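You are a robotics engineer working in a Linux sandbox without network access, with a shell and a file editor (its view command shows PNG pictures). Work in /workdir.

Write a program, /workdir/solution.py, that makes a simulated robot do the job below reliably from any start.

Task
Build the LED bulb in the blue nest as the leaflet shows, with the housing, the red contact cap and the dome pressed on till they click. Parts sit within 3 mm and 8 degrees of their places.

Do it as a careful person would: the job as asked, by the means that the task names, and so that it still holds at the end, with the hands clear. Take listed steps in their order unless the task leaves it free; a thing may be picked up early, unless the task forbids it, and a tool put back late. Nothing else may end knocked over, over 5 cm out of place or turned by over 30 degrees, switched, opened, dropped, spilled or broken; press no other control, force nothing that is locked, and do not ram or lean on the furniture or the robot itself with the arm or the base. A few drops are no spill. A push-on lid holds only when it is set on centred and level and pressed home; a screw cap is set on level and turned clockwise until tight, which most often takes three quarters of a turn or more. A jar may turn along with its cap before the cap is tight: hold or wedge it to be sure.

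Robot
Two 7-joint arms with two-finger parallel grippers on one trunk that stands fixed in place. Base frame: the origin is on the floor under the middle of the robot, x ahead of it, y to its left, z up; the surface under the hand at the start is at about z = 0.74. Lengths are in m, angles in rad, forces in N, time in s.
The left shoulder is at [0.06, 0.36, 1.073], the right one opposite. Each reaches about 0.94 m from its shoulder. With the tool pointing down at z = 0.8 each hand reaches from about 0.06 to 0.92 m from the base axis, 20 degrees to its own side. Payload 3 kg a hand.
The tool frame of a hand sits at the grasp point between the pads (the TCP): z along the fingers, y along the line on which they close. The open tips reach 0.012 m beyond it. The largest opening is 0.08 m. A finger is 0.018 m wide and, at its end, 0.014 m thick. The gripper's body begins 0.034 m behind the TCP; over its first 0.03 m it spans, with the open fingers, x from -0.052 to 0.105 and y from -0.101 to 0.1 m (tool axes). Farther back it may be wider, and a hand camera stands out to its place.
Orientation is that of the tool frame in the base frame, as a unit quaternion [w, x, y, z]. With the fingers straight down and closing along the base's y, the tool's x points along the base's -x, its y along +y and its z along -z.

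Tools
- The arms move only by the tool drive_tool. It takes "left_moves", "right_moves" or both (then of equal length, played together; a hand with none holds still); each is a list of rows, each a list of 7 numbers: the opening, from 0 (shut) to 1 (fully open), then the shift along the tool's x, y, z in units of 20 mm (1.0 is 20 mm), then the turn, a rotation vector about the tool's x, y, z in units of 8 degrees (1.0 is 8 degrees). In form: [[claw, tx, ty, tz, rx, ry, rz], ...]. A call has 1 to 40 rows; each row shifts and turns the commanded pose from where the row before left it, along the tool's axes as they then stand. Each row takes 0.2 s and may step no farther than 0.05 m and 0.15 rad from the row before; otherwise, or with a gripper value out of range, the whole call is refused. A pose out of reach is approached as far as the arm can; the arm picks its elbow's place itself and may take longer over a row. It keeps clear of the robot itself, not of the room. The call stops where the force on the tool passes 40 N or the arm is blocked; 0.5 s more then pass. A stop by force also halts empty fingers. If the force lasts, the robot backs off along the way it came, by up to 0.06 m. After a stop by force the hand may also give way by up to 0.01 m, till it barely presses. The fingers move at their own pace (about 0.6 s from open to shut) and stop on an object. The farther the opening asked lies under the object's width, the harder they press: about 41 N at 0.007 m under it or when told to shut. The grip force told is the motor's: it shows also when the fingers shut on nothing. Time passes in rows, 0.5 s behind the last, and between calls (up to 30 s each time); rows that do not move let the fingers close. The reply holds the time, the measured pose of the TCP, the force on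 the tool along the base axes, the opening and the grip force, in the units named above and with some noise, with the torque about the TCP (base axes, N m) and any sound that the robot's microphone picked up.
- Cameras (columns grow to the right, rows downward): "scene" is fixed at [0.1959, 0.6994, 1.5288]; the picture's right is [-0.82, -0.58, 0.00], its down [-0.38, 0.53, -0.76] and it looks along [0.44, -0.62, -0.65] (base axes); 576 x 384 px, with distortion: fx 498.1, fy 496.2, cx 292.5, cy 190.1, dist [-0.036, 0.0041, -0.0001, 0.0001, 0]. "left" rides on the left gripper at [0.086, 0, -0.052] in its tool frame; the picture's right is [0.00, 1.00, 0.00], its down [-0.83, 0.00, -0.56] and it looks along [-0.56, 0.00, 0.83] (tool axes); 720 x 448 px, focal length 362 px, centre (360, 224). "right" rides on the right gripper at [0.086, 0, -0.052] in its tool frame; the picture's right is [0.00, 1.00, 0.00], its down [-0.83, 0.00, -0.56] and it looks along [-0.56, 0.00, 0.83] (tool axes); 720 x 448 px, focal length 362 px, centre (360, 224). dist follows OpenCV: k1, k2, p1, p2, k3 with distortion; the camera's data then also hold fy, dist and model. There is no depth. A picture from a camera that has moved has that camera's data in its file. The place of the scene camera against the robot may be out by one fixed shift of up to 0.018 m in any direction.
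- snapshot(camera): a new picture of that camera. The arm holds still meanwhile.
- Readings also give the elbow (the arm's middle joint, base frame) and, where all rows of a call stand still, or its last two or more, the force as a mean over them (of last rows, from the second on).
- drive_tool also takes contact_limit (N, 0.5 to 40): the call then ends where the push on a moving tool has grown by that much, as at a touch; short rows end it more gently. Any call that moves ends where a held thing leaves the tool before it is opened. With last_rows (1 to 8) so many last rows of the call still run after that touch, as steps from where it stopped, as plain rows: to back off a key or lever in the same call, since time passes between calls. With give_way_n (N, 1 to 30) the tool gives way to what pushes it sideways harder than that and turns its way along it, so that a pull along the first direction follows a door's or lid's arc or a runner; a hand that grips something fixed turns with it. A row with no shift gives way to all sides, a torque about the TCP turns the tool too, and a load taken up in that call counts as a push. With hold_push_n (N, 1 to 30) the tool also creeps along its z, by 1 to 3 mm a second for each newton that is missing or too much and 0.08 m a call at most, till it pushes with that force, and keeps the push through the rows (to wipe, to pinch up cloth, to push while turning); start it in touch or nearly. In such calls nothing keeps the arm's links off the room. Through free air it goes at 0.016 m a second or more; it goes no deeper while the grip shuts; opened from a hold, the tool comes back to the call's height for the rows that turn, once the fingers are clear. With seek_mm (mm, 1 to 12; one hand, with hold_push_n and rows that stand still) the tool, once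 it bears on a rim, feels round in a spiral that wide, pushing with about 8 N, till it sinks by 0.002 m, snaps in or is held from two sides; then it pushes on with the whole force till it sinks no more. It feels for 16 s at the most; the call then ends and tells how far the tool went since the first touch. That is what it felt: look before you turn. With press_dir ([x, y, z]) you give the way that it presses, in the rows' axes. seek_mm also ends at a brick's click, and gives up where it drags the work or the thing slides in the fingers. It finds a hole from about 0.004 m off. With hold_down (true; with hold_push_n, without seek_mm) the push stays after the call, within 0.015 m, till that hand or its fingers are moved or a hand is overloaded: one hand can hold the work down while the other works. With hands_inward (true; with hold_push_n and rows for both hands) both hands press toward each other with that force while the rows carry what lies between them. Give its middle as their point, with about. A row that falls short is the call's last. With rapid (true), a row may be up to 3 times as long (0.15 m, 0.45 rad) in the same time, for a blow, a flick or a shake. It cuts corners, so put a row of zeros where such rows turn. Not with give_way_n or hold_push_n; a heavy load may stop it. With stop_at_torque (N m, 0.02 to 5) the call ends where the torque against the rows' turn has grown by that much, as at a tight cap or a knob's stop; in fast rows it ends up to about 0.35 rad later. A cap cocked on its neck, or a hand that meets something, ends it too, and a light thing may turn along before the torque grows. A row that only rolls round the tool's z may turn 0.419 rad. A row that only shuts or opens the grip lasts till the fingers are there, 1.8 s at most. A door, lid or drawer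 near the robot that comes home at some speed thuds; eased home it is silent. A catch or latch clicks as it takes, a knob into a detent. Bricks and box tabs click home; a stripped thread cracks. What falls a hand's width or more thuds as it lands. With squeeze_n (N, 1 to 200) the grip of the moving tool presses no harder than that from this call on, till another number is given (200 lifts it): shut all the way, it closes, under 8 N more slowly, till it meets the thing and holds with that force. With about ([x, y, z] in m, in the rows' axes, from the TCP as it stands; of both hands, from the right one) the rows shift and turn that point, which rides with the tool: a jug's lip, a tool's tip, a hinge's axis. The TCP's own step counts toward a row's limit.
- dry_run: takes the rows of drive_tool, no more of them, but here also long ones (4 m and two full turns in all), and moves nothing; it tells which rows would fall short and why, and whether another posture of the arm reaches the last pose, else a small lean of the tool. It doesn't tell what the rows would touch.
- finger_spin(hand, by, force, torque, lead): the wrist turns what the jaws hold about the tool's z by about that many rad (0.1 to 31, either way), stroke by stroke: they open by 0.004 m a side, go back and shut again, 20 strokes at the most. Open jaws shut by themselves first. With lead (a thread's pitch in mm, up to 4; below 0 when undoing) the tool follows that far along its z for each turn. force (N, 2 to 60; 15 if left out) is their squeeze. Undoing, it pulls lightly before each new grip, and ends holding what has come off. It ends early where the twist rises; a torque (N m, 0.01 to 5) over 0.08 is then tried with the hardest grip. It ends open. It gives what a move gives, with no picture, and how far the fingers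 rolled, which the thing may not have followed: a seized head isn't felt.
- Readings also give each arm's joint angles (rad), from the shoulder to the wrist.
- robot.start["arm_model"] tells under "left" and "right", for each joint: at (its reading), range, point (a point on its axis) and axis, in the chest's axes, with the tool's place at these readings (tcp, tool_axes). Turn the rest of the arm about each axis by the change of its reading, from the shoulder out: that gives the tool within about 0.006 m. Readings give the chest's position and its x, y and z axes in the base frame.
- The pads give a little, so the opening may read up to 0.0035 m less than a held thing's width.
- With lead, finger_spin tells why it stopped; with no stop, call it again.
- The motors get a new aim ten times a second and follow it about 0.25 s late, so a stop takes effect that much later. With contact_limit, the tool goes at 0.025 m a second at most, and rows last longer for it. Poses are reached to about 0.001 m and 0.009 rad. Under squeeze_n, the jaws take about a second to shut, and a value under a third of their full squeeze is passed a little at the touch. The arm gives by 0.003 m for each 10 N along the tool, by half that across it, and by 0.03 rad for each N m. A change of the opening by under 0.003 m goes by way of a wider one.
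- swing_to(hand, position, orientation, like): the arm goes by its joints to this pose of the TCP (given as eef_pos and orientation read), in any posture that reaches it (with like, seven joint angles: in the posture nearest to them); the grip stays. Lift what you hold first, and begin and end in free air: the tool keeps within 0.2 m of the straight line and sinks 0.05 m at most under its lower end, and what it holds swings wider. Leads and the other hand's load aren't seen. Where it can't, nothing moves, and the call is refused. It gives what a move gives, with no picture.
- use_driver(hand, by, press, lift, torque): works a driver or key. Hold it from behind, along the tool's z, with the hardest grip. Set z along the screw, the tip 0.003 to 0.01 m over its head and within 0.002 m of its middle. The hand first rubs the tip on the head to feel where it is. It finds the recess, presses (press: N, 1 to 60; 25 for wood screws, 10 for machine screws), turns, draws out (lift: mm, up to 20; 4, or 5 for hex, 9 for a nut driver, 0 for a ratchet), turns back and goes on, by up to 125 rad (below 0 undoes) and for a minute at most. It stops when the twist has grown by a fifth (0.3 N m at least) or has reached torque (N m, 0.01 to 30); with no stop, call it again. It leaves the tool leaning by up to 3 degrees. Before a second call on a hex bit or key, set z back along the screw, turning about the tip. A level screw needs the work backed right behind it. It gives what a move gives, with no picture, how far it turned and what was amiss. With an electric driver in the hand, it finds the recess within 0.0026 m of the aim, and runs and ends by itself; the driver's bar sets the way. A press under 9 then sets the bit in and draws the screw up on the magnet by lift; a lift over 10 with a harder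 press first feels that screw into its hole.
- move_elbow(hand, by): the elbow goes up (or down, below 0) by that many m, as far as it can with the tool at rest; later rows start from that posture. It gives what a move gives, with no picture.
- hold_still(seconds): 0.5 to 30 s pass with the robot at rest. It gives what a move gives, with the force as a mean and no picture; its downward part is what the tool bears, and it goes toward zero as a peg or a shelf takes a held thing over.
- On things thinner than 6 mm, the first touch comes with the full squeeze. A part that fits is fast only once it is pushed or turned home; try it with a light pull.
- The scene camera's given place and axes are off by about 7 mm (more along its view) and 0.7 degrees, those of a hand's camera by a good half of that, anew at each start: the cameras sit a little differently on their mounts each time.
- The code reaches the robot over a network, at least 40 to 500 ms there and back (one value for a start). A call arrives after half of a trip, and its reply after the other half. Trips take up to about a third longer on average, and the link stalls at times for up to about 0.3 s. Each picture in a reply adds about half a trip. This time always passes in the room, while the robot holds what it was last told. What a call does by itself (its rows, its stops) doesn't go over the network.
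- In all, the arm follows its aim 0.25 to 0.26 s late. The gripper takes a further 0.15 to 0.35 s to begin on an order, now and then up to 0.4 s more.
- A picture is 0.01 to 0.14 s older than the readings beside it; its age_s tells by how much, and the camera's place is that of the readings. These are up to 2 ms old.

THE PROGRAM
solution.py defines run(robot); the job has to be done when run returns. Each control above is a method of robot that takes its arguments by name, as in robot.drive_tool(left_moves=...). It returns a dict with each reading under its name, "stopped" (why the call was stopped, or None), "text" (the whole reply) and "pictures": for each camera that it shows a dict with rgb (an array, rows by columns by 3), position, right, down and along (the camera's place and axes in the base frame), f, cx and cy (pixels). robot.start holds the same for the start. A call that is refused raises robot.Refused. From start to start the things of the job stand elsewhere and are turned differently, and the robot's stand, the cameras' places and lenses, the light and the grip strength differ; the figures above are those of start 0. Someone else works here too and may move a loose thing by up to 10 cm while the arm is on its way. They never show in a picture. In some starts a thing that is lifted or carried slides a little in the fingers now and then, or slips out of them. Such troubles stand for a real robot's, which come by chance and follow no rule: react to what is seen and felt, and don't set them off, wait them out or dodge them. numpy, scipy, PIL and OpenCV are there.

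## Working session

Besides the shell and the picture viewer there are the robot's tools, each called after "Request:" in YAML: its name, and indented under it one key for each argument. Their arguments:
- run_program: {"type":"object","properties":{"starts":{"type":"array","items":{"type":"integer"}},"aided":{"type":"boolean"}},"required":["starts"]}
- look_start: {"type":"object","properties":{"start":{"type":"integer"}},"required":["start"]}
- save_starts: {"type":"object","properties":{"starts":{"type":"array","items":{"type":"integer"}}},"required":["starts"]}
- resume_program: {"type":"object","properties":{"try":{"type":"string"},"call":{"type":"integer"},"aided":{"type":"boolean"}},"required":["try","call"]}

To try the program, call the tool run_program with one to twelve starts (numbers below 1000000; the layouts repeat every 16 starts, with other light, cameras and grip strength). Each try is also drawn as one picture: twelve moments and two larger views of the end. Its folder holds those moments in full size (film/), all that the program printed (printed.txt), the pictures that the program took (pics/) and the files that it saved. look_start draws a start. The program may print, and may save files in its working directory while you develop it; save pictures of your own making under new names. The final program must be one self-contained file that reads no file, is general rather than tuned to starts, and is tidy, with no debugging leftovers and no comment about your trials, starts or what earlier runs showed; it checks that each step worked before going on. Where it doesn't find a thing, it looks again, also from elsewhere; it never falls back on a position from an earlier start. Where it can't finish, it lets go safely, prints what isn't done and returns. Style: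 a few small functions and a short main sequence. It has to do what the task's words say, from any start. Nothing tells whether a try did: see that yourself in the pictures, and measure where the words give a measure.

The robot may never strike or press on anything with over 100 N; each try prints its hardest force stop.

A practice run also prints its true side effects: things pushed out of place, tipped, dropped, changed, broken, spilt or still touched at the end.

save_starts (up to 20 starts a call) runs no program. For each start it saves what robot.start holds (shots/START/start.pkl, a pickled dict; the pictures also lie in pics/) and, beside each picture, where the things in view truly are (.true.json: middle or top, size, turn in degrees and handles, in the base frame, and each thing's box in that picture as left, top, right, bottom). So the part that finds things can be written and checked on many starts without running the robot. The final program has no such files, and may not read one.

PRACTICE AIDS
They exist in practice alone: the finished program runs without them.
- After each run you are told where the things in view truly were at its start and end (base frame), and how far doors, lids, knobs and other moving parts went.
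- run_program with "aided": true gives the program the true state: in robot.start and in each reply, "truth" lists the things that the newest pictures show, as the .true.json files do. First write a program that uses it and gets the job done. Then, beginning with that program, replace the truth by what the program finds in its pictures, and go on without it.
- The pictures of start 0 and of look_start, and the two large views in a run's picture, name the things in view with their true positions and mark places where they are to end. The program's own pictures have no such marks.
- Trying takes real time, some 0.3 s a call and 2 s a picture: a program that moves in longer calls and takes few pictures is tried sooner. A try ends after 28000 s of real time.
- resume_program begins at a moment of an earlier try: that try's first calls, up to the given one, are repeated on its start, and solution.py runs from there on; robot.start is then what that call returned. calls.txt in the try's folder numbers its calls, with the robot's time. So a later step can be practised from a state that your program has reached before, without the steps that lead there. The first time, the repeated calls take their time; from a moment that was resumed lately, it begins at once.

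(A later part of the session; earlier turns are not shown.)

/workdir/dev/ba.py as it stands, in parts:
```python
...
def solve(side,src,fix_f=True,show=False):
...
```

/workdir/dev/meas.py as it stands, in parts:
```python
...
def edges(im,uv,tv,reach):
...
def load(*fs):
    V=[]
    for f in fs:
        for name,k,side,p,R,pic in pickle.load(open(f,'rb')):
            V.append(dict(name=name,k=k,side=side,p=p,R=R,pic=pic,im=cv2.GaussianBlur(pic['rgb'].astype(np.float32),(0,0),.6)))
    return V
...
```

View /workdir/tmp/a.png

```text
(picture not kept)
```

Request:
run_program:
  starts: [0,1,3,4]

```text
start 0: the program ran to its end; ended at 24 s after 19 calls; force stops 0; side effects: none; picture: runs/008_start0/film.png
truly, at the start (base frame, m): screw shell middle [0.716, 0.197, 0.753], turned 103.0 degrees; driver middle [0.739, 0.478, 0.774], turned 54.0 degrees; heat sink middle [0.608, -0.116, 0.753], turned 177.0 degrees; diode board middle [0.661, -0.063, 0.759], turned -95.0 degrees; lamp housing middle [0.519, 0.163, 0.764], turned 130.0 degrees; contact cap middle [0.582, 0.075, 0.745], turned 51.0 degrees; opal dome middle [0.478, -0.244, 0.761], turned 114.0 degrees; drilled parts holder middle [0.64, 0.36, 0.749], turned -90.0 degrees; pegged parts holder middle [0.658, -0.093, 0.75], turned -95.0 degrees
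truly, at the end (base frame, m): screw shell middle [0.716, 0.197, 0.753], turned 103.0 degrees; driver middle [0.739, 0.478, 0.774], turned 54.0 degrees; heat sink middle [0.608, -0.116, 0.753], turned 177.0 degrees; diode board middle [0.661, -0.063, 0.759], turned -95.0 degrees; lamp housing middle [0.519, 0.163, 0.764], turned 130.0 degrees; contact cap middle [0.582, 0.075, 0.745], turned 51.0 degrees; opal dome middle [0.478, -0.244, 0.761], turned 114.0 degrees; pegged parts holder middle [0.658, -0.093, 0.75], turned -95.0 degrees; drilled parts holder middle [0.64, 0.36, 0.749], turned -90.0 degrees
[ 0.4827 -0.3604  0.9823] None
[ 0.7225 -0.3594  0.98  ] None
[ 0.7209 -0.1002  0.9798] None
[ 0.4817 -0.1001  0.9824] None
[0.4842 0.36   0.98  ] None
[0.7226 0.3598 0.9833] None
[0.7219 0.1034 0.9811] None
[0.4858 0.097  0.9825] None

start 1: the program ran to its end; ended at 34 s after 19 calls; force stops 0; side effects: none; picture: runs/008_start1/film.png
truly, at the start (base frame, m): screw shell middle [0.537, -0.031, 0.752], turned 98.0 degrees; driver middle [0.6, -0.097, 0.774], turned -36.0 degrees; heat sink middle [0.462, 0.023, 0.748], turned 148.0 degrees; diode board middle [0.492, -0.174, 0.759], turned -93.0 degrees; lamp housing middle [0.452, 0.228, 0.764], turned 149.0 degrees; contact cap middle [0.693, -0.019, 0.745], turned 50.0 degrees; opal dome middle [0.634, -0.25, 0.761], turned 38.0 degrees; drilled parts holder middle [0.59, 0.21, 0.749], turned -90.0 degrees; pegged parts holder middle [0.49, -0.204, 0.75], turned -93.0 degrees; leaflet middle [0.837, 0.096, 0.873], turned -87.0 degrees
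truly, at the end (base frame, m): screw shell middle [0.537, -0.031, 0.752], turned 98.0 degrees; driver middle [0.6, -0.097, 0.774], turned -36.0 degrees; heat sink middle [0.462, 0.023, 0.748], turned 148.0 degrees; diode board middle [0.492, -0.174, 0.759], turned -93.0 degrees; lamp housing middle [0.452, 0.228, 0.764], turned 149.0 degrees; contact cap middle [0.693, -0.019, 0.745], turned 50.0 degrees; opal dome middle [0.634, -0.25, 0.761], turned 38.0 degrees; drilled parts holder middle [0.59, 0.21, 0.749], turned -90.0 degrees; pegged parts holder middle [0.49, -0.204, 0.75], turned -93.0 degrees; leaflet middle [0.837, 0.096, 0.873], turned -87.0 degrees
[ 0.4824 -0.3619  0.9832] None
[ 0.7229 -0.3578  0.9794] None
[ 0.723  -0.0996  0.981 ] None
[ 0.4847 -0.0995  0.9821] None
[0.4814 0.3603 0.9814] None
[0.7224 0.3587 0.9803] None
[0.7245 0.1009 0.9797] None
[0.4827 0.0978 0.9804] None

start 3: the program ran to its end; ended at 27 s after 19 calls; force stops 0; side effects: none; picture: runs/008_start3/film.png
truly, at the start (base frame, m): screw shell middle [0.694, 0.032, 0.753], turned -114.0 degrees; driver middle [0.749, 0.056, 0.774], turned 104.0 degrees; heat sink middle [0.619, -0.014, 0.754], turned 61.0 degrees; diode board middle [0.61, -0.214, 0.759], turned -81.0 degrees; lamp housing middle [0.763, -0.068, 0.764], turned -37.0 degrees; contact cap middle [0.686, -0.231, 0.745], turned -2.0 degrees; opal dome middle [0.675, -0.371, 0.765], turned 56.0 degrees; pegged parts holder middle [0.615, -0.244, 0.75], turned -81.0 degrees; drilled parts holder middle [0.64, 0.26, 0.749], turned -90.0 degrees; leaflet middle [0.925, 0.04, 0.873], turned -92.0 degrees
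truly, at the end (base frame, m): screw shell middle [0.694, 0.032, 0.753], turned -114.0 degrees; driver middle [0.749, 0.056, 0.774], turned 104.0 degrees; heat sink middle [0.619, -0.014, 0.754], turned 61.0 degrees; diode board middle [0.61, -0.214, 0.759], turned -81.0 degrees; lamp housing middle [0.763, -0.068, 0.764], turned -37.0 degrees; contact cap middle [0.686, -0.231, 0.745], turned -2.0 degrees; opal dome middle [0.675, -0.371, 0.765], turned 56.0 degrees; drilled parts holder middle [0.64, 0.26, 0.749], turned -90.0 degrees; pegged parts holder middle [0.615, -0.244, 0.75], turned -81.0 degrees
[ 0.4839 -0.3616  0.9822] None
[ 0.7233 -0.3593  0.9813] None
[ 0.7229 -0.0999  0.9841] None
[ 0.4823 -0.0998  0.9809] None
[0.4817 0.3595 0.9826] None
[0.723  0.3595 0.9814] None
[0.7211 0.099  0.9811] None
[0.4837 0.0994 0.9801] None

start 4: the program ran to its end; ended at 25 s after 19 calls; force stops 0; side effects: none; picture: runs/008_start4/film.png
truly, at the start (base frame, m): screw shell middle [0.586, 0.237, 0.753], turned -90.0 degrees; driver middle [0.624, 0.349, 0.774], turned -110.0 degrees; heat sink middle [0.615, -0.211, 0.748], turned -32.0 degrees; diode board middle [0.745, -0.137, 0.759], turned -90.0 degrees; lamp housing middle [0.855, 0.105, 0.764], turned -90.0 degrees; contact cap middle [0.668, 0.087, 0.745], turned -66.0 degrees; opal dome middle [0.768, -0.412, 0.761], turned 74.0 degrees; drilled parts holder middle [0.74, 0.26, 0.749], turned -90.0 degrees; pegged parts holder middle [0.745, -0.167, 0.75], turned -90.0 degrees
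truly, at the end (base frame, m): screw shell middle [0.586, 0.237, 0.753], turned -90.0 degrees; driver middle [0.624, 0.349, 0.774], turned -110.0 degrees; heat sink middle [0.615, -0.211, 0.748], turned -32.0 degrees; diode board middle [0.745, -0.137, 0.759], turned -90.0 degrees; lamp housing middle [0.855, 0.105, 0.764], turned -90.0 degrees; contact cap middle [0.668, 0.087, 0.745], turned -66.0 degrees; opal dome middle [0.768, -0.412, 0.761], turned 74.0 degrees; drilled parts holder middle [0.74, 0.26, 0.749], turned -90.0 degrees; pegged parts holder middle [0.745, -0.167, 0.75], turned -90.0 degrees
[ 0.4842 -0.3578  0.9804] None
[ 0.7211 -0.3594  0.9798] None
[ 0.7229 -0.1022  0.9844] None
[ 0.4882 -0.096   0.9808] None
[0.4841 0.3596 0.9812] None
[0.7231 0.3556 0.9853] None
[0.7233 0.1027 0.9784] None
[0.4819 0.1    0.9834] None
```

```bash
cd /workdir; ls -la --time-style=full-iso runs/008_start*/close.pkl runs/008_start*/film.png | awk '{print $7,$9}'; python3 -c "
import pickle,cv2,numpy as np
log=pickle.load(open('runs/008_start4/close.pkl','rb'))
t=[cv2.resize(l[5]['rgb'][::-1,::-1,::-1],None,fx=.62,fy=.62,interpolation=cv2.INTER_AREA) for l in log]
cv2.imwrite('tmp/a.png',np.vstack([np.hstack([t[5],t[6],t[2],t[1]]),np.hstack([t[4],t[7],t[3],t[0]])]))
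"
```

```text
16:00:56.740593006 runs/008_start0/close.pkl
00:00:00.000000000 runs/008_start0/film.png
16:01:03.632521252 runs/008_start1/close.pkl
00:00:00.000000000 runs/008_start1/film.png
16:00:58.272521067 runs/008_start3/close.pkl
00:00:00.000000000 runs/008_start3/film.png
16:00:57.092521026 runs/008_start4/close.pkl
00:00:00.000000000 runs/008_start4/film.png
```

View /workdir/tmp/a.png

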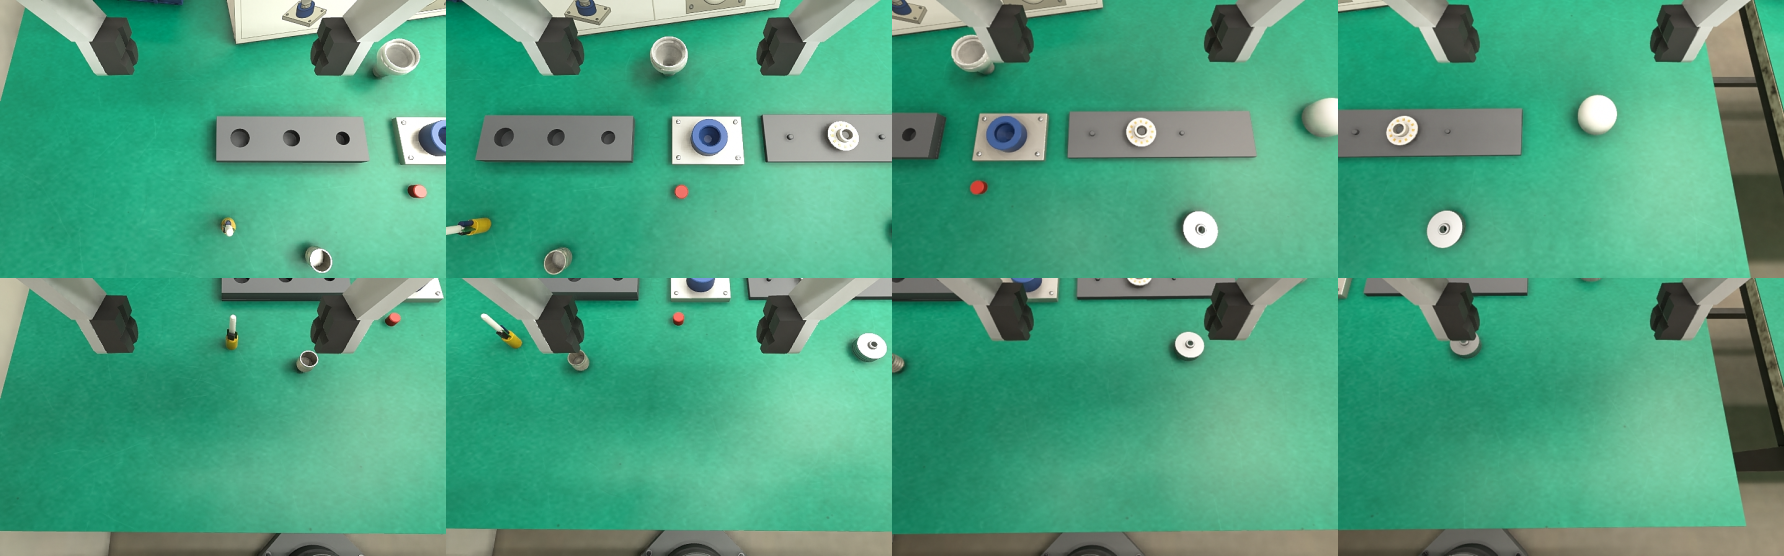

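```bash
cd /workdir; python3 -c "
import pickle,cv2,numpy as np
for i in range(16):
  s=pickle.load(open(f'shots/{i}/start.pkl','rb'))
  o=[]
  for side in ('left','right'):
    im=cv2.GaussianBlur(s['pictures'][side]['rgb'].astype(np.float32),(0,0),.7)[:150,200:520].reshape(-1,3)
    g=(im[:,1]-im[:,0])/im[:,1]; m=g>.2
    I=cv2.GaussianBlur(s['pictures'][side]['rgb'].astype(np.float32),(0,0),.7)
    mag=np.sqrt((cv2.Sobel(I,-1,1,0)**2+cv2.Sobel(I,-1,0,1)**2).sum(2))[:150,200:520].ravel()/8
    o.append((np.median(im[m],0).astype(int).tolist(),np.round(np.percentile(g[m],[2,50]),2).tolist(),np.round(np.percentile(mag[m],[50,80]),1).tolist(),I[425:440,70:100].mean((0,1)).astype(int).tolist()))
  print(i,*o)
"
```

```text
0 ([39, 114, 84], [0.46, 0.64], [1.1, 1.7], [121, 123, 107]) ([61, 158, 120], [0.42, 0.61], [1.7, 2.7], [109, 112, 95])
1 ([27, 116, 85], [0.39, 0.75], [1.5, 2.5], [117, 113, 99]) ([42, 138, 108], [0.27, 0.69], [1.8, 3.6], [107, 115, 102])
2 ([37, 131, 102], [0.42, 0.7], [1.9, 3.4], [117, 128, 115]) ([51, 135, 104], [0.45, 0.62], [1.5, 2.6], [101, 108, 94])
3 ([39, 124, 93], [0.34, 0.66], [1.5, 2.9], [101, 102, 88]) ([63, 158, 122], [0.42, 0.59], [1.6, 2.8], [83, 77, 60])
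4 ([53, 157, 121], [0.51, 0.66], [1.8, 3.0], [138, 143, 126]) ([59, 159, 121], [0.4, 0.62], [1.7, 2.8], [127, 128, 112])
5 ([39, 116, 87], [0.48, 0.65], [1.4, 2.2], [81, 101, 79]) ([34, 138, 109], [0.39, 0.74], [1.5, 2.5], [103, 123, 110])
6 ([49, 142, 105], [0.34, 0.63], [1.7, 3.1], [192, 190, 168]) ([62, 158, 119], [0.39, 0.6], [1.7, 3.0], [126, 126, 105])
7 ([48, 144, 113], [0.51, 0.67], [1.5, 2.3], [60, 186, 144]) ([60, 162, 127], [0.43, 0.62], [1.7, 2.6], [125, 127, 115])
8 ([51, 128, 95], [0.46, 0.6], [1.2, 1.9], [137, 131, 113]) ([49, 125, 93], [0.37, 0.6], [1.4, 2.5], [109, 112, 95])
9 ([34, 115, 85], [0.38, 0.69], [1.8, 3.2], [109, 109, 94]) ([44, 135, 101], [0.42, 0.66], [1.5, 2.8], [106, 110, 94])
10 ([52, 138, 105], [0.47, 0.6], [1.6, 2.7], [134, 137, 120]) ([53, 142, 108], [0.38, 0.62], [1.7, 3.4], [106, 110, 91])
11 ([37, 118, 90], [0.33, 0.66], [2.0, 3.5], [104, 114, 99]) ([56, 160, 128], [0.44, 0.64], [1.6, 2.5], [89, 97, 87])
12 ([67, 182, 144], [0.47, 0.63], [2.1, 3.3], [224, 221, 209]) ([50, 136, 108], [0.45, 0.63], [1.4, 2.2], [111, 112, 103])
13 ([41, 127, 100], [0.49, 0.67], [1.4, 2.2], [166, 166, 154]) ([38, 119, 92], [0.32, 0.67], [1.7, 3.5], [99, 114, 100])
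14 ([33, 127, 100], [0.56, 0.73], [1.4, 2.3], [127, 129, 119]) ([34, 126, 100], [0.29, 0.72], [1.6, 2.9], [106, 122, 108])
15 ([51, 149, 112], [0.47, 0.65], [1.6, 2.6], [149, 149, 131]) ([54, 151, 114], [0.42, 0.64], [1.5, 2.4], [120, 126, 107])
```

```bash
cd /workdir; mkdir -p src; cat > src/a_base.py <<'EOF'
"""Builds the LED bulb in the blue nest, in the leaflet's order.

The nest and all parts are bodies of revolution. They are located by fitting their outlines to the
edges in the hand cameras' pictures, after both cameras have been calibrated on the nest. Poses are
4 x 4 matrices; a part's frame has its origin at its foot and z along its axis.
"""
from functools import cached_property, lru_cache

import cv2
import numpy as np
from numpy.linalg import inv, norm
from scipy.spatial.transform import Rotation

MM, DEG = 1e-3, np.pi / 180
UP = np.array([0.0, 0.0, 1.0])
TABLE = 0.74


class Trouble(Exception):
    """An attempt did not work out."""


# ---------------------------------------------------------------------------------------- frames

def shift(x=0.0, y=0.0, z=0.0):
    pose = np.eye(4)
    pose[:3, 3] = x, y, z
    return pose


def turn(x=0.0, y=0.0, z=0.0):
    pose = np.eye(4)
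    pose[:3, :3] = Rotation.from_rotvec([x, y, z]).as_matrix()
    return pose


def apply(pose, points):
    return np.asarray(points) @ pose[:3, :3].T + pose[:3, 3]


def rotation_vector(start, end):
    """The turn from start to end, in start's axes."""
    return Rotation.from_matrix(start[:3, :3].T @ end[:3, :3]).as_rotvec()


def between(start, end, share):
    pose = start @ turn(*rotation_vector(start, end) * share)
    pose[:3, 3] += (end[:3, 3] - start[:3, 3]) * share
    return pose


def standing(point, axis=UP):
    """The frame at point that is leant from upright, the shortest way, till its z is axis."""
    heading = np.arctan2(axis[1], axis[0])
    lean = np.arccos(np.clip(axis[2], -1, 1))
    return shift(*point) @ turn(-np.sin(heading) * lean, np.cos(heading) * lean)


def tilt(pose):
    return np.arccos(np.clip(pose[2, 2], -1, 1))


def grid(*axes):
    return np.stack(np.meshgrid(*axes, indexing="ij"), -1).reshape(-1, len(axes))


DOWN = turn(y=np.pi)
CAMERA_MOUNT = shift(0.086, 0, -0.052) @ turn(y=-34 * DEG) @ turn(z=90 * DEG)


# ----------------------------------------------------------------------------------------- parts

class Part:
    """A body of revolution; lengths are given in mm.

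    profile: (radius, height) corners, counter-clockwise; a third entry marks a visible crease.
    seat: height of its foot over the table in the finished bulb.
    mouth: height of its foot over the table when it first meets the part it goes on.
    grip: height on the part and diameter at which the fingertips' ends lie.
    """

    def __init__(self, name, profile, seat=0, mouth=0, grip=(0, 0), goes_on=None, clicks=False, colour=None):
        self.name, self.goes_on, self.clicks, self.colour = name, goes_on, clicks, colour
        self.profile = np.array([corner[:2] for corner in profile]) * MM
        self.creases = np.array([len(corner) > 2 for corner in profile])
        self.seat, self.mouth = seat * MM, mouth * MM
        self.grip_height, self.grip_width = np.array(grip) * MM
        self.radius, self.height = self.profile.max(0)

    @cached_property
    def surface(self):
        """Points all over the part."""
        ends = zip(self.profile, np.roll(self.profile, -1, 0))
        rings = np.vstack([np.linspace(a, b, 1 + int(norm(b - a) / 0.005), endpoint=False) for a, b in ends])
        return np.vstack([ring_points(r, z, circle(max(r, MM), 0.004)) for r, z in rings])


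def circle(radius, spacing):
    """Angles that divide a circle into arcs about that long."""
    return np.linspace(0, 2 * np.pi, 2 * int(np.pi * radius / spacing + 1), endpoint=False)


def ring_points(r, z, angle):
    return np.stack(np.broadcast_arrays(r * np.cos(angle), r * np.sin(angle), z), -1)


C = "crease"
NEST = Part("nest", [(0, 10), (24, 10, C), (24, 30, C), (23, 31, C), (15, 31, C), (13.5, 29.5, C), (13.5, 21),
                     (5, 14), (0, 14)], colour="blue")
SHELL = Part("screw shell", [(0, 0), (4.5, 0), (4.9, 2.3), (11.6, 6.6), (13.1, 9.7), (13, 22.6), (13.1, 26, C),
                             (11.7, 26, C), (11.7, 9), (0, 9)], 14, 26, (18.5, 26), NEST)
HOUSING = Part("housing", [(0, 0), (10.4, 0), (11.5, 1.3), (11.5, 9), (13.5, 9), (14.4, 14.3), (17.2, 21.2),
                           (21.9, 27.6), (26.5, 34.2), (26.5, 42, C), (24.9, 42), (24.9, 47), (24.2, 48.2),
                           (23.2, 48.2, C), (23.2, 42), (20.5, 42, C), (9.5, 18), (9.5, 2), (0, 2)],
               31, 40, (29, 53), SHELL, clicks=True)
DRIVER = Part("driver", [(0, 0), (8, 0), (9.2, 1.5), (9.2, 22.4, C), (4.2, 22.4), (4.2, 66.2, C), (2.9, 68),
                         (0, 68)], 33, 52, (49, 8.4), HOUSING, colour="yellow")
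SINK = Part("heat sink", [(4.7, 0, C), (22, 0, C), (22, 13, C), (7, 13, C), (7, 16), (6, 17, C), (4.7, 17, C)],
            73, 101, (7.5, 44), DRIVER)
BOARD = Part("diode board", [(7.3, 0, C), (21, 0), (21, 1.6, C), (10, 1.6, C), (10, 8.9, C), (7.3, 8.9, C)],
             86, 90, (3, 20), SINK)
CAP = Part("contact cap", [(0, 7), (4.3, 7), (4.3, 1), (5.3, 0, C), (9, 0, C), (9, 10, C), (8, 11, C), (0, 11)],
           95, 101, (1.5, 18), BOARD, clicks=True, colour="red")
DOME = Part("dome", [(0, 39.5), (18, 32), (25.2, 14), (25.2, 0, C), (26.8, 0, C), (27.4, 7)]
            + [(27.6 * np.cos(a), 14.3 + 27.4 * np.sin(a)) for a in np.linspace(0, np.pi / 2, 9)],
            73, 79, (1.5, 55), HOUSING, clicks=True)
STEPS = (SHELL, HOUSING, DRIVER, SINK, BOARD, CAP, DOME)


@lru_cache(None)
def section(part, stack):
    """Where the part, and the stack that it sits in, is solid: cells of 0.1 mm by height (+ 0.1 m) and radius."""
    solid = np.zeros((2400, 300), np.uint8)
    for other in {part, *stack}:
        corners = (other.profile + [0, other.seat - part.seat + 0.1]) * 1e4
        cv2.fillPoly(solid, [corners.round().astype(np.int32)], 1)
    return cv2.erode(solid, np.ones((3, 3), np.uint8), borderValue=1) > 0


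@lru_cache(4096)
def outline_from(part, stack, distance, elevation, spacing):
    """Points and tangents of the creases and silhouettes that show from an eye in the part's x-z plane."""
    eye = np.array([distance * np.cos(elevation), 0, distance * np.sin(elevation) + part.height / 2])
    sides = np.roll(part.profile, -1, 0) - part.profile
    points, tangents = [], []
    for (r, z), crease, before, (dr, dz) in zip(part.profile, part.creases, np.roll(sides, 1, 0), sides):
        if r > MM:
            angle = circle(r, spacing)
            out, above = eye[0] * np.cos(angle) - r, eye[2] - z
            brow = (out * dz - above * dr) * (out * before[1] - above * before[0]) < 0
            angle = angle[crease | (brow & (before[0] * dz > before[1] * dr))]
            points.append(ring_points(r, z, angle))
            tangents.append(ring_points(1, 0, angle + np.pi / 2))
        grazing = dz * r + dr * (eye[2] - z)
        if dz > 0 and abs(grazing) < dz * eye[0]:
            count = round(np.hypot(dr, dz) / spacing)
            along = (np.arange(count) + 0.5) / max(count, 1)
            for angle in np.arccos(grazing / (dz * eye[0])) * np.array([1, -1]):
                points.append(ring_points(r + along * dr, z + along * dz, angle))
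                tangents.append(ring_points(dr + 0 * along, dz, angle) / np.hypot(dr, dz))
    points, tangents = np.vstack(points), np.vstack(tangents)
    sight = (eye - points) / norm(eye - points, axis=1)[:, None]
    rays = points[:, None] + sight[:, None] * np.arange(0.7 * MM, 0.07, 0.6 * MM)[:, None]
    rows = np.clip((rays[..., 2] + 0.1) * 1e4 + 0.5, 0, 2399).astype(int)
    columns = np.clip(np.hypot(rays[..., 0], rays[..., 1]) * 1e4 + 0.5, 0, 299).astype(int)
    shows = ~section(part, stack)[rows, columns].any(1)
    return points[shows], tangents[shows]


def outline(part, eye, stack=(), spacing=1.2 * MM):
    """The same for an eye anywhere in the part's frame; wide spacings take rounder viewpoints."""
    x, y, z = eye - UP * part.height / 2
    step = spacing / MM * 1.2 * DEG
    distance = 1.25 ** round(np.log(norm([x, y, z])) / np.log(1.25))
    elevation = round(np.arctan2(z, np.hypot(x, y)) / step) * step
    points, tangents = outline_from(part, stack, distance, elevation, spacing)
    heading = turn(z=np.arctan2(y, x))
    return apply(heading, points), apply(heading, tangents)


# ------------------------------------------------------------------------------------------ hand

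def hand_boxes(opening, closing_to=None):
    """The hand as boxes in the tool frame: rows of x from, x to, |y| from, |y| to, z from, z to."""
    outer = opening / 2
    inner = outer if closing_to is None else closing_to / 2
    return np.array([(-0.009, 0.009, inner, outer + 0.014, -0.008, 0.012),            # fingertips
                     (-0.0105, 0.0105, inner + 0.007, outer + 0.020, -0.017, -0.008),  # fingers
                     (-0.0105, 0.0105, inner + 0.012, outer + 0.027, -0.036, -0.017),
                     (-0.026, 0.026, -1, 0.102, -0.10, -0.030),                        # body
                     (-0.054, 0.0, -1, 0.020, -0.10, -0.046),
                     (0.0, 0.120, -1, 0.020, -0.10, -0.040),                           # camera
                     (-0.070, 0.070, -1, 0.100, -0.16, -0.100)])                       # wrist


class Arm:
    """One arm with its gripper and camera."""

    def __init__(self, robot, side):
        self.robot, self.side = robot, side
        self.sign = 1 if side == "left" else -1
        self.mount = CAMERA_MOUNT
        self.read(robot.start)
        self.aim = self.pose
        self.claw = 1.0
        self.clicked = False

    def read(self, reply):
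        w, x, y, z = reply[f"{self.side}_orientation"]
        self.pose = shift(*reply[f"{self.side}_eef_pos"]) @ turn(*Rotation.from_quat([x, y, z, w]).as_rotvec())
        self.opening = reply[f"{self.side}_grip_width"]

    def rows(self, path):
        """Rows for a path of (pose, longest step) legs."""
        rows, here = [], self.aim
        for goal, step in path:
            rotation = rotation_vector(here, goal)
            count = int(max(norm(goal[:3, 3] - here[:3, 3]) / step, norm(rotation) / min(0.14, 10 * step))) + 1
            for i in range(count):
                move = between(here, goal, i / count)[:3, :3].T @ (goal[:3, 3] - here[:3, 3]) / count
                rows.append([self.claw, *(move / 0.02).tolist(), *(rotation / count / (8 * DEG)).tolist()])
            here = goal
        return rows

    def follow(self, *path, **options):
        """Drives along the path; tells whether it got through without a stop."""
        rows, stopped = self.rows(path), None
        while rows and not stopped:
            reply = self.robot.drive_tool(**{f"{self.side}_moves": rows[:40]}, **options)
            rows, stopped = rows[40:], reply["stopped"]
            self.read(reply)
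            self.clicked |= any(line.startswith("heard") and ("snap" in line or "click" in line)
                                for line in reply["text"].splitlines())
        goal = path[-1][0]
        arrived = not stopped and norm((self.pose - goal)[:3, 3]) < 0.006 and norm(rotation_vector(self.pose, goal)) < 0.04
        self.aim = between(goal, self.pose, 0.5) if arrived else self.pose
        return arrived

    def set_opening(self, width):
        self.claw = float(np.clip(width / 0.08, 0, 1))
        self.read(self.robot.drive_tool(**{f"{self.side}_moves": [[self.claw, 0, 0, 0, 0, 0, 0]]}))

    def look(self):
        reply = self.robot.snapshot(camera=self.side)
        self.read(reply)
        return View(self, reply["pictures"][self.side])


# -------------------------------------------------------------------------------------- pictures

class View:
    """A hand camera's picture and where it was taken."""

    BORDER = 300

    def __init__(self, arm, picture):
        self.arm, self.tool, self.opening = arm, arm.pose, arm.opening
        self.image = cv2.GaussianBlur(picture["rgb"].astype(np.float32), (0, 0), 0.7)
        self.focal, self.centre = picture["f"], np.array([picture["cx"], picture["cy"]]) - 0.5

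    @property
    def camera(self):
        return self.tool @ self.arm.mount

    def project(self, points):
        """Pixels of points that are given in the camera's frame."""
        return points[..., :2] / np.maximum(points[..., 2:], 0.01) * self.focal + self.centre

    def pixels(self, points):
        return self.project(apply(inv(self.camera), points))

    def sample(self, layer, points):
        """A layer's values at these points, and whether the points are in sight."""
        u, v = np.clip(self.pixels(points).round(), 0, np.array(layer.shape[1::-1]) - 1).astype(int).T
        return layer[v, u], self.unblocked[v, u]

    @cached_property
    def unblocked(self):
        """The pixels that lie off the picture's rim and well clear of the fingers."""
        free = np.zeros(self.image.shape[:2], np.uint8)
        free[3:-3, 3:-3] = 1
        for box in hand_boxes(self.opening)[:3] + np.array([-1, 1, -1, 1, -1, 1]) * 0.005:
            for side in (1, -1):
                corners = apply(inv(self.arm.mount), grid(box[:2], side * box[2:4], box[4:]))
                cv2.fillConvexPoly(free, cv2.convexHull(self.project(corners).astype(np.int32)), 0)
        return free > 0

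    @cached_property
    def colours(self):
        r, g, b = np.moveaxis(self.image, 2, 0)
        return {"mat": (r < 0.74 * g) & (b < g), "blue": (b > 1.2 * g) & (b > 1.4 * r + 5),
                "red": (r > 1.35 * g + 8) & (r > 1.35 * b), "yellow": (b < 0.6 * r - 8) & (g > 0.7 * r)}

    @cached_property
    def evidence(self):
        """Per edge direction and pixel (with a border): above 0 near such an edge, below 0 elsewhere."""
        gx, gy = (cv2.Sobel(self.image, -1, *order) / 8 for order in ((1, 0), (0, 1)))
        tensor = (gx * gx - gy * gy + 2j * gx * gy).sum(2)
        size, angle = np.sqrt(abs(tensor)), np.angle(tensor) / 2
        v, u = np.indices(size.shape, np.float32)
        ahead, behind = (cv2.remap(size, u + s * np.cos(angle), v + s * np.sin(angle), cv2.INTER_LINEAR) for s in (1, -1))
        edge = edge_weight(size) * (size >= np.maximum(ahead, behind))
        slack = 1.3 * MM * self.focal / (self.camera[2, 3] - TABLE)
        disc = cv2.getStructuringElement(cv2.MORPH_ELLIPSE, (2 * round(slack) + 1,) * 2)
        layers = []
        for direction in np.arange(8) * np.pi / 8:
            layer = cv2.dilate(edge * np.clip(3 * np.cos(2 * (angle - direction)) - 1.6, 0, 1).astype(np.float32), disc)
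            layers.append((cv2.GaussianBlur(layer, (0, 0), 0.6 * slack) - 0.3) * self.unblocked)
        return np.pad((np.array(layers) * 127).astype(np.int8), ((0, 0), (self.BORDER,) * 2, (self.BORDER,) * 2))

    def outline(self, part, placed, stack=(), spacing=1.2 * MM):
        """Points of a part's outline that the fingers don't hide, with their pixels and the normals there.

        placed is the part's pose in the camera's frame.
        """
        points, tangents = outline(part, inv(placed)[:3, 3], stack, spacing)
        pixels = self.project(apply(placed, points))
        along = self.project(apply(placed, points + 1e-4 * tangents)) - pixels
        normals = along[:, ::-1] * [-1, 1] / (norm(along, axis=1)[:, None] + 1e-12)
        keep = (pixels > 4).all(1) & (pixels < np.array(self.image.shape[1::-1]) - 5).all(1)
        keep &= ~self.behind_fingers(apply(self.arm.mount @ placed, points))
        return points[keep], pixels[keep], normals[keep]

    def behind_fingers(self, points):
        """For points in the tool frame."""
        eye = self.arm.mount[:3, 3]
        mirror = np.where(points[:, 1:2] < 0, [1, -1, 1], 1)
        boxes = hand_boxes(self.opening)[:3, None] + np.array([-1, 1, -1, 1, -1, 1]) * MM
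        eye, sight = eye * mirror, (points - eye) * mirror + 1e-12
        low, high = (boxes[..., 0::2] - eye) / sight, (boxes[..., 1::2] - eye) / sight
        enter, leave = np.minimum(low, high).max(2), np.maximum(low, high).min(2)
        return ((enter < leave) & (enter < 1)).any(0)

    def nearest_edges(self, pixels, normals, reach):
        """How far along each normal an edge of that direction lies, and how clear it is (0 to 1)."""
        offsets = np.arange(-reach - 1, reach + 1.01, 0.25)
        line = pixels[:, None] + offsets[:, None] * normals[:, None]
        along = normals[:, None, ::-1] * [1, -1]
        strips = [cv2.remap(self.image, (line + side * along).astype(np.float32), None, cv2.INTER_CUBIC)
                  for side in (-1, 0, 1)]
        middle = sum(strips) / 3
        across = norm(middle[:, 4:] - middle[:, :-4], axis=2)
        slant = norm(strips[2] - strips[0], axis=2)[:, 3:-3] / 2
        before, here, after = across[:, :-2], across[:, 1:-1], across[:, 2:]
        offsets = offsets[3:-3]
        peaks = (here >= before) & (here > after) & (slant < 0.5 * here)
        merit = peaks * np.sqrt(here) * np.exp(-(offsets / reach) ** 2)
        best = np.arange(len(pixels)), merit.argmax(1)
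        bend = np.minimum(before[best] - 2 * here[best] + after[best], -1e-6)
        fine = np.clip((before[best] - after[best]) / bend / 8, -0.25, 0.25)
        return offsets[best[1]] + fine, edge_weight(here[best]) * peaks[best]


def edge_weight(contrast):
    return np.clip((contrast - 3) / 7, 0, 1)


# --------------------------------------------------------------------------------------- fitting

def least_squares(residuals, x, spread, scale, rounds=2):
    """Robust Gauss-Newton steps from x; spread tells how far from 0 each unknown may be expected."""
    for _ in range(rounds):
        error = residuals(x)
        slopes = np.array([(residuals(x + 1e-6 * unit) - error) / 1e-6 for unit in np.eye(len(x))])
        weights = 1 / (1 + (error / scale) ** 2)
        prior = 4 / np.square(spread)
        x = x - np.linalg.solve(slopes * weights @ slopes.T + np.diag(prior), slopes @ (weights * error) + prior * x)
    return x


def fit_edges(part, views, placed, x, spread, reaches, stack=()):
    """Adjusts x till the part, at placed(x, view) in each camera's frame, lies on the pictures' edges.

    reaches tells, round by round, how far from the outline (in m) edges are looked for.
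    """
    for reach in reaches:
        matches = []
        for view in views:
            pose = placed(x, view)
            points, pixels, normals = view.outline(part, pose, stack)
            if len(points):
                span = max(1.5, reach * view.focal / norm(pose[:3, 3]))
                offsets, weights = view.nearest_edges(pixels, normals, span)
                matches.append((view, points, normals, (pixels * normals).sum(1) + offsets, weights, span))
        if matches:
            scale = np.concatenate([np.full(len(m[1]), m[5] / 3) for m in matches])
            x = least_squares(lambda x: np.concatenate(
                [weights * ((view.project(apply(placed(x, view), points)) * normals).sum(1) - target)
                 for view, points, normals, target, weights, _ in matches]), x, spread, scale)
    return x


def refine(part, pose, views, stack=(), spread=(0.02, 0.02, 0.02, 0.5, 0.5), reach=2.5 * MM):
    """The pose near the given one that fits the pictures best."""
    middle = shift(z=part.height / 2)

    def moved(x):
        return pose @ middle @ shift(*x[:3]) @ turn(*x[3:]) @ inv(middle)

    return moved(fit_edges(part, views, lambda x, view: inv(view.camera) @ moved(x), np.zeros(5), spread,
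                           reach * np.array([1, 0.8, 0.55, 0.35, 0.2]), stack))


def support(part, pose, views, stack=()):
    """For each point of the part's outlines in these views: how well an edge bears it out (0 to 1)."""
    borne = [np.zeros(0)]
    for view in views:
        points, pixels, normals = view.outline(part, inv(view.camera) @ pose, stack)
        if len(points):
            offsets, weights = view.nearest_edges(pixels, normals, 1.5)
            borne.append(weights * np.exp(-(offsets / 1.2) ** 4))
    return np.concatenate(borne)


def match(part, pose, views, stack=()):
    """The share of the outline that the pictures bear out."""
    borne = support(part, pose, views, stack)
    return borne.sum() / max(len(borne), 30)
EOF
cat > src/b_floor.py <<'EOF'


# ----------------------------------------------------------------------------- map of the table

CELL = 0.003
MAP_X, MAP_Y = np.arange(0.28, 1.16, CELL), np.arange(-0.70, 0.80, CELL)
CELLS = grid(MAP_X, MAP_Y)
SURVEY = ((0.46, 0.36), (0.70, 0.36), (0.70, 0.12), (0.46, 0.12))


def colour_map(views, colour, height):
    """For each cell at that height over the table, the share of the views that show the colour there."""
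    points = np.c_[CELLS, np.full(len(CELLS), TABLE + height)]
    shown, seen = np.array([view.sample(view.colours[colour], points) for view in views]).swapaxes(0, 1)
    share = np.where(seen.any(0), (shown & seen).sum(0) / np.maximum(seen.sum(0), 1), np.nan)
    return share.reshape(len(MAP_X), len(MAP_Y)).astype(np.float32)


def find_block(layer, depth, width, yaws, band=0.012):
    """The pose on the table of the rectangle with the most of the layer in it and the least around it."""
    half = int(np.hypot(depth, width) / 2 / CELL) + 6
    near = grid(*[np.arange(-half, half + 1) * CELL] * 2, [0])
    best = -np.inf, None
    for yaw in yaws:
        beyond = (abs(apply(turn(z=-yaw), near)[:, :2]) - [depth / 2, width / 2]).max(1)
        inside, around = np.clip(0.5 - beyond / CELL, 0, 1), np.clip(0.5 + (band - beyond) / CELL, 0, 1)
        kernel = inside / inside.sum() - (around - inside) / (around - inside).sum()
        score = cv2.filter2D(layer, -1, kernel.reshape(2 * half + 1, -1), borderType=cv2.BORDER_CONSTANT)
        if score.max() > best[0]:
            best = score.max(), shift(*CELLS[score.argmax()], TABLE) @ turn(z=yaw)
    return best


def calibrate(arm, views, nest):
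    """Fits the camera's mount and the nest's place to views of the nest; returns the nest's pose."""
    def placed(x, view):
        return inv(view.tool @ CAMERA_MOUNT @ shift(*x[:3]) @ turn(*x[3:6])) @ shift(*x[6:]) @ nest

    middle = UP * 0.0205
    spots = {view: blue_spot(view, apply(nest, middle)) for view in views}
    views = [view for view in views if spots[view] is not None]
    if len(views) < 3:
        raise Trouble("the nest is not in sight")
    spread = np.array([0.005] * 3 + [0.008] * 3 + [0.02, 0.02, 0.001])
    x = least_squares(lambda x: np.concatenate([view.project(apply(placed(x, view), middle)) - spots[view]
                                                for view in views]), np.zeros(9), spread, 4, rounds=5)
    x = fit_edges(NEST, views, placed, x, spread, np.array([3, 2.5, 2, 1.5, 1, 0.7, 0.5, 0.5]) * MM)
    arm.mount = CAMERA_MOUNT @ shift(*x[:3]) @ turn(*x[3:6])
    return shift(*x[6:]) @ nest


def blue_spot(view, point):
    """The middle of the blue patch that shows about this point, if it is wholly in sight."""
    size = NEST.radius * view.focal / norm(point - view.camera[:3, 3])
    patches, _ = cv2.findContours(view.colours["blue"].astype(np.uint8), cv2.RETR_EXTERNAL, cv2.CHAIN_APPROX_SIMPLE)
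    for hull in map(cv2.convexHull, patches):
        moments = cv2.moments(hull)
        if 2 < moments["m00"] / size ** 2 < 8 and view.unblocked[hull[:, 0, 1], hull[:, 0, 0]].all():
            spot = np.array([moments["m10"], moments["m01"]]) / moments["m00"]
            if norm(spot - view.pixels(point)) < size:
                return spot
    return None


def viewing(point, yaw, pitch, distance):
    """The tool pose whose camera faces the point; pitch leans the view towards the horizontal."""
    return shift(*point) @ turn(z=yaw) @ turn(y=-pitch) @ DOWN @ shift(-0.086, 0, 0.052) @ shift(
        *-distance * CAMERA_MOUNT[:3, 2])
EOF
cat > dev/log.py <<'EOF'


import pickle, time
np.set_printoptions(precision=2, suppress=True, linewidth=200)
LOG=[]; TAG=['']
_look=Arm.look
def look(self):
    reply = self.robot.snapshot(camera=self.side); self.read(reply)
    LOG.append(dict(tag=TAG[0],side=self.side,pose=self.pose,opening=self.opening,mount=self.mount,pic=reply['pictures'][self.side],truth=reply.get('truth'),clock=reply['clock']))
    return View(self, reply["pictures"][self.side])
Arm.look=look
EOF
cat > dev/collect.py <<'EOF'
def run(robot):
    try: collect(robot)
    finally: pickle.dump(LOG,open('views.pkl','wb'))
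def collect(robot):
    arms=[Arm(robot,'right'),Arm(robot,'left')]
    park=lambda A: shift(0.42,0.40*A.sign,1.02)@DOWN
    arms[1].follow((park(arms[1]),.049))
    views=[]; TAG[0]='survey'
    for A in arms:
        for x,y in SURVEY:
            A.follow((viewing((x,y*A.sign,1.10),0,-20*DEG,0),.049)); views.append(A.look())
        if A.sign<0: A.follow((park(A),.049))
    s,nest=find_block(np.nan_to_num(colour_map(views,'blue',0.02)),.043,.043,[0])
    print('nest',s,nest[:3,3]*1000)
    T={}
    for l in LOG:
        for t in l['truth']: T[t['name']]=t
    for A in arms[::-1]:
        TAG[0]='nest'; own=[v for v in views if v.arm is A]; c=nest[:3,3]+[0,0,.02]
        A.follow((shift(c[0]-.03,c[1],.93)@DOWN,.049))
        for yaw,pitch,d in ((45,-10,.17),(0,15,.2),(-55,0,.16)):
            ok=A.follow((viewing(c,yaw*DEG*A.sign,pitch*DEG,d),.049)); own.append(A.look()); print(ok,end=' ')
        n=calibrate(A,own,nest); print(A.side,n[:3,3]*1000,(inv(CAMERA_MOUNT)@A.mount)[:3,3]*1000,rotation_vector(CAMERA_MOUNT,A.mount)/DEG,match(NEST,n,own[-3:]))
        k=0
        for name,t in sorted(T.items(),key=lambda t:t[1]['centre'][1]*A.sign):
            c=np.array(t['centre'])
            if 'holder' in name or name=='leaflet' or c[1]*A.sign<0: continue
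            if t['tilt']==0 and hash((round(c[0]*1000),round(c[1]*1000)))%3: continue
            TAG[0]=name; k+=1
            for yaw in ((-40,40) if k%2 else (40,-40)):
                A.follow((viewing(c,yaw*DEG,0,.18),.049)); A.look()
        for goal in (shift(1.2,0,.8)@DOWN,shift(.6,0,.8)@DOWN,shift(.4,.2*A.sign,.8)@turn(z=1.5*A.sign)@turn(y=-.6)@DOWN):
            r=robot.dry_run(**{A.side+'_moves':A.rows([(goal,.2)])[:40]}); print({k:v for k,v in r.items() if not k.startswith(('left','right','chest','truth','pictures'))})
        A.follow((shift(*A.pose[:2,3],.95)@DOWN,.049),(park(A),.049))
EOF
cat src/a_base.py src/b_floor.py dev/log.py dev/collect.py > solution.py
cat > dev/off.py <<'EOF'
"""offline helpers"""
import pickle,glob,sys,time,types,json
src=''.join(open(f).read() for f in sorted(glob.glob('/workdir/src/[a-z]_*.py')))
exec(compile(src,'src','exec'),globals())
np.set_printoptions(precision=2, suppress=True, linewidth=200)
class FakeArm:
    def __init__(s,side): s.side=side; s.sign=1 if side=='left' else -1; s.mount=CAMERA_MOUNT
def load(f,calibrated=False):
    arms={s:FakeArm(s) for s in ('left','right')}; V=[]
    for l in pickle.load(open(f,'rb')):
        if isinstance(l,tuple):
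            P=np.eye(4); P[:3,:3]=l[4]; P[:3,3]=l[3]; l=dict(tag=l[0],side=l[2],pose=P,opening=.08,pic=l[5],truth=None,mount=CAMERA_MOUNT)
        A=arms[l['side']]; A.pose=l['pose']; A.opening=l['opening']
        v=View(A,l['pic']); v.tag=l['tag']; v.truth=l['truth']; v.rgb=l['pic']['rgb']; V.append(v)
        if calibrated: A.mount=l['mount']
    return arms,V
def overlay(v,part,pose,stack=(),size=300,half=None):
    pts,px,n=v.outline(part,inv(v.camera)@pose,stack)
    c=v.pixels(apply(pose,UP*part.height/2)); half=half or max(20,1.35*max(part.radius,part.height/2)*v.focal/norm(pose[:3,3]-v.camera[:3,3]))
    z=size/2/half; M=np.array([[-z,0,size/2+z*c[0]],[0,-z,size/2+z*c[1]]])
    t=cv2.warpAffine(v.rgb[:,:,::-1].copy(),M,(size,size),flags=cv2.INTER_CUBIC)
    if len(px):
        o,w=v.nearest_edges(px,n,1.5); s=w*np.exp(-(o/1.2)**4)
        for p,k in zip(px@M[:,:2].T+M[:,2],s): cv2.circle(t,(int(p[0]*16),int(p[1]*16)),14,(255,0,255) if k>.5 else (0,0,255),-1,cv2.LINE_AA,4)
    return t
def sheet(tiles,cols,f='tmp/a.png'):
    tiles=list(tiles); tiles+= [tiles[0]*0]*(-len(tiles)%cols)
    cv2.imwrite(f,np.vstack([np.hstack(tiles[i:i+cols]) for i in range(0,len(tiles),cols)]))
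EOF
cat > dev/t1.py <<'EOF'
from off import *
for s in (0,1,3,4):
    arms,V=load(f'runs/008_start{s}/close.pkl'); t=time.time()
    sc,n=find_block(np.nan_to_num(colour_map(V,'blue',0.02)),.043,.043,[0]); print(sc,n[:3,3],time.time()-t)
arms,V=load('runs/005_start2/close.pkl')
for side,A in arms.items():
    W=[v for v in V if v.tag=='nest' and v.arm is A]; t=time.time()
    for sub in (W,[W[1],W[3],W[5],W[7]]):
        A.mount=CAMERA_MOUNT
        n=calibrate(A,sub,shift(.593,.104,.74)); print(n[:3,3]*1000,A.mount[:3,3]*1000,rotation_vector(CAMERA_MOUNT,A.mount)/DEG,match(NEST,n,W),time.time()-t)
EOF
python3 dev/t1.py
```

```text
0.60989803 [0.64 0.15 0.74] 0.6492905616760254
0.69982487 [ 0.59 -0.    0.74] 0.45328474044799805
0.6381879 [0.64 0.05 0.74] 0.45175862312316895
0.6986262 [0.74 0.05 0.74] 0.45211172103881836
[590.03  99.93 740.45] [ 89.59   1.86 -58.66] [-0.32  0.14  0.14] 0.9227522592151407 1.1368212699890137
[589.98 100.02 740.75] [ 89.59   1.77 -58.88] [-0.34  0.16  0.02] 0.9145236391835866 1.5702905654907227
[590.04  99.82 739.96] [ 83.93   1.42 -51.65] [-0.19 -0.46  0.13] 0.934921854243714 0.8963556289672852
[590.01  99.88 740.1 ] [ 83.79   1.42 -51.73] [-0.16 -0.45  0.15] 0.9356936416978668 1.2398743629455566
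```

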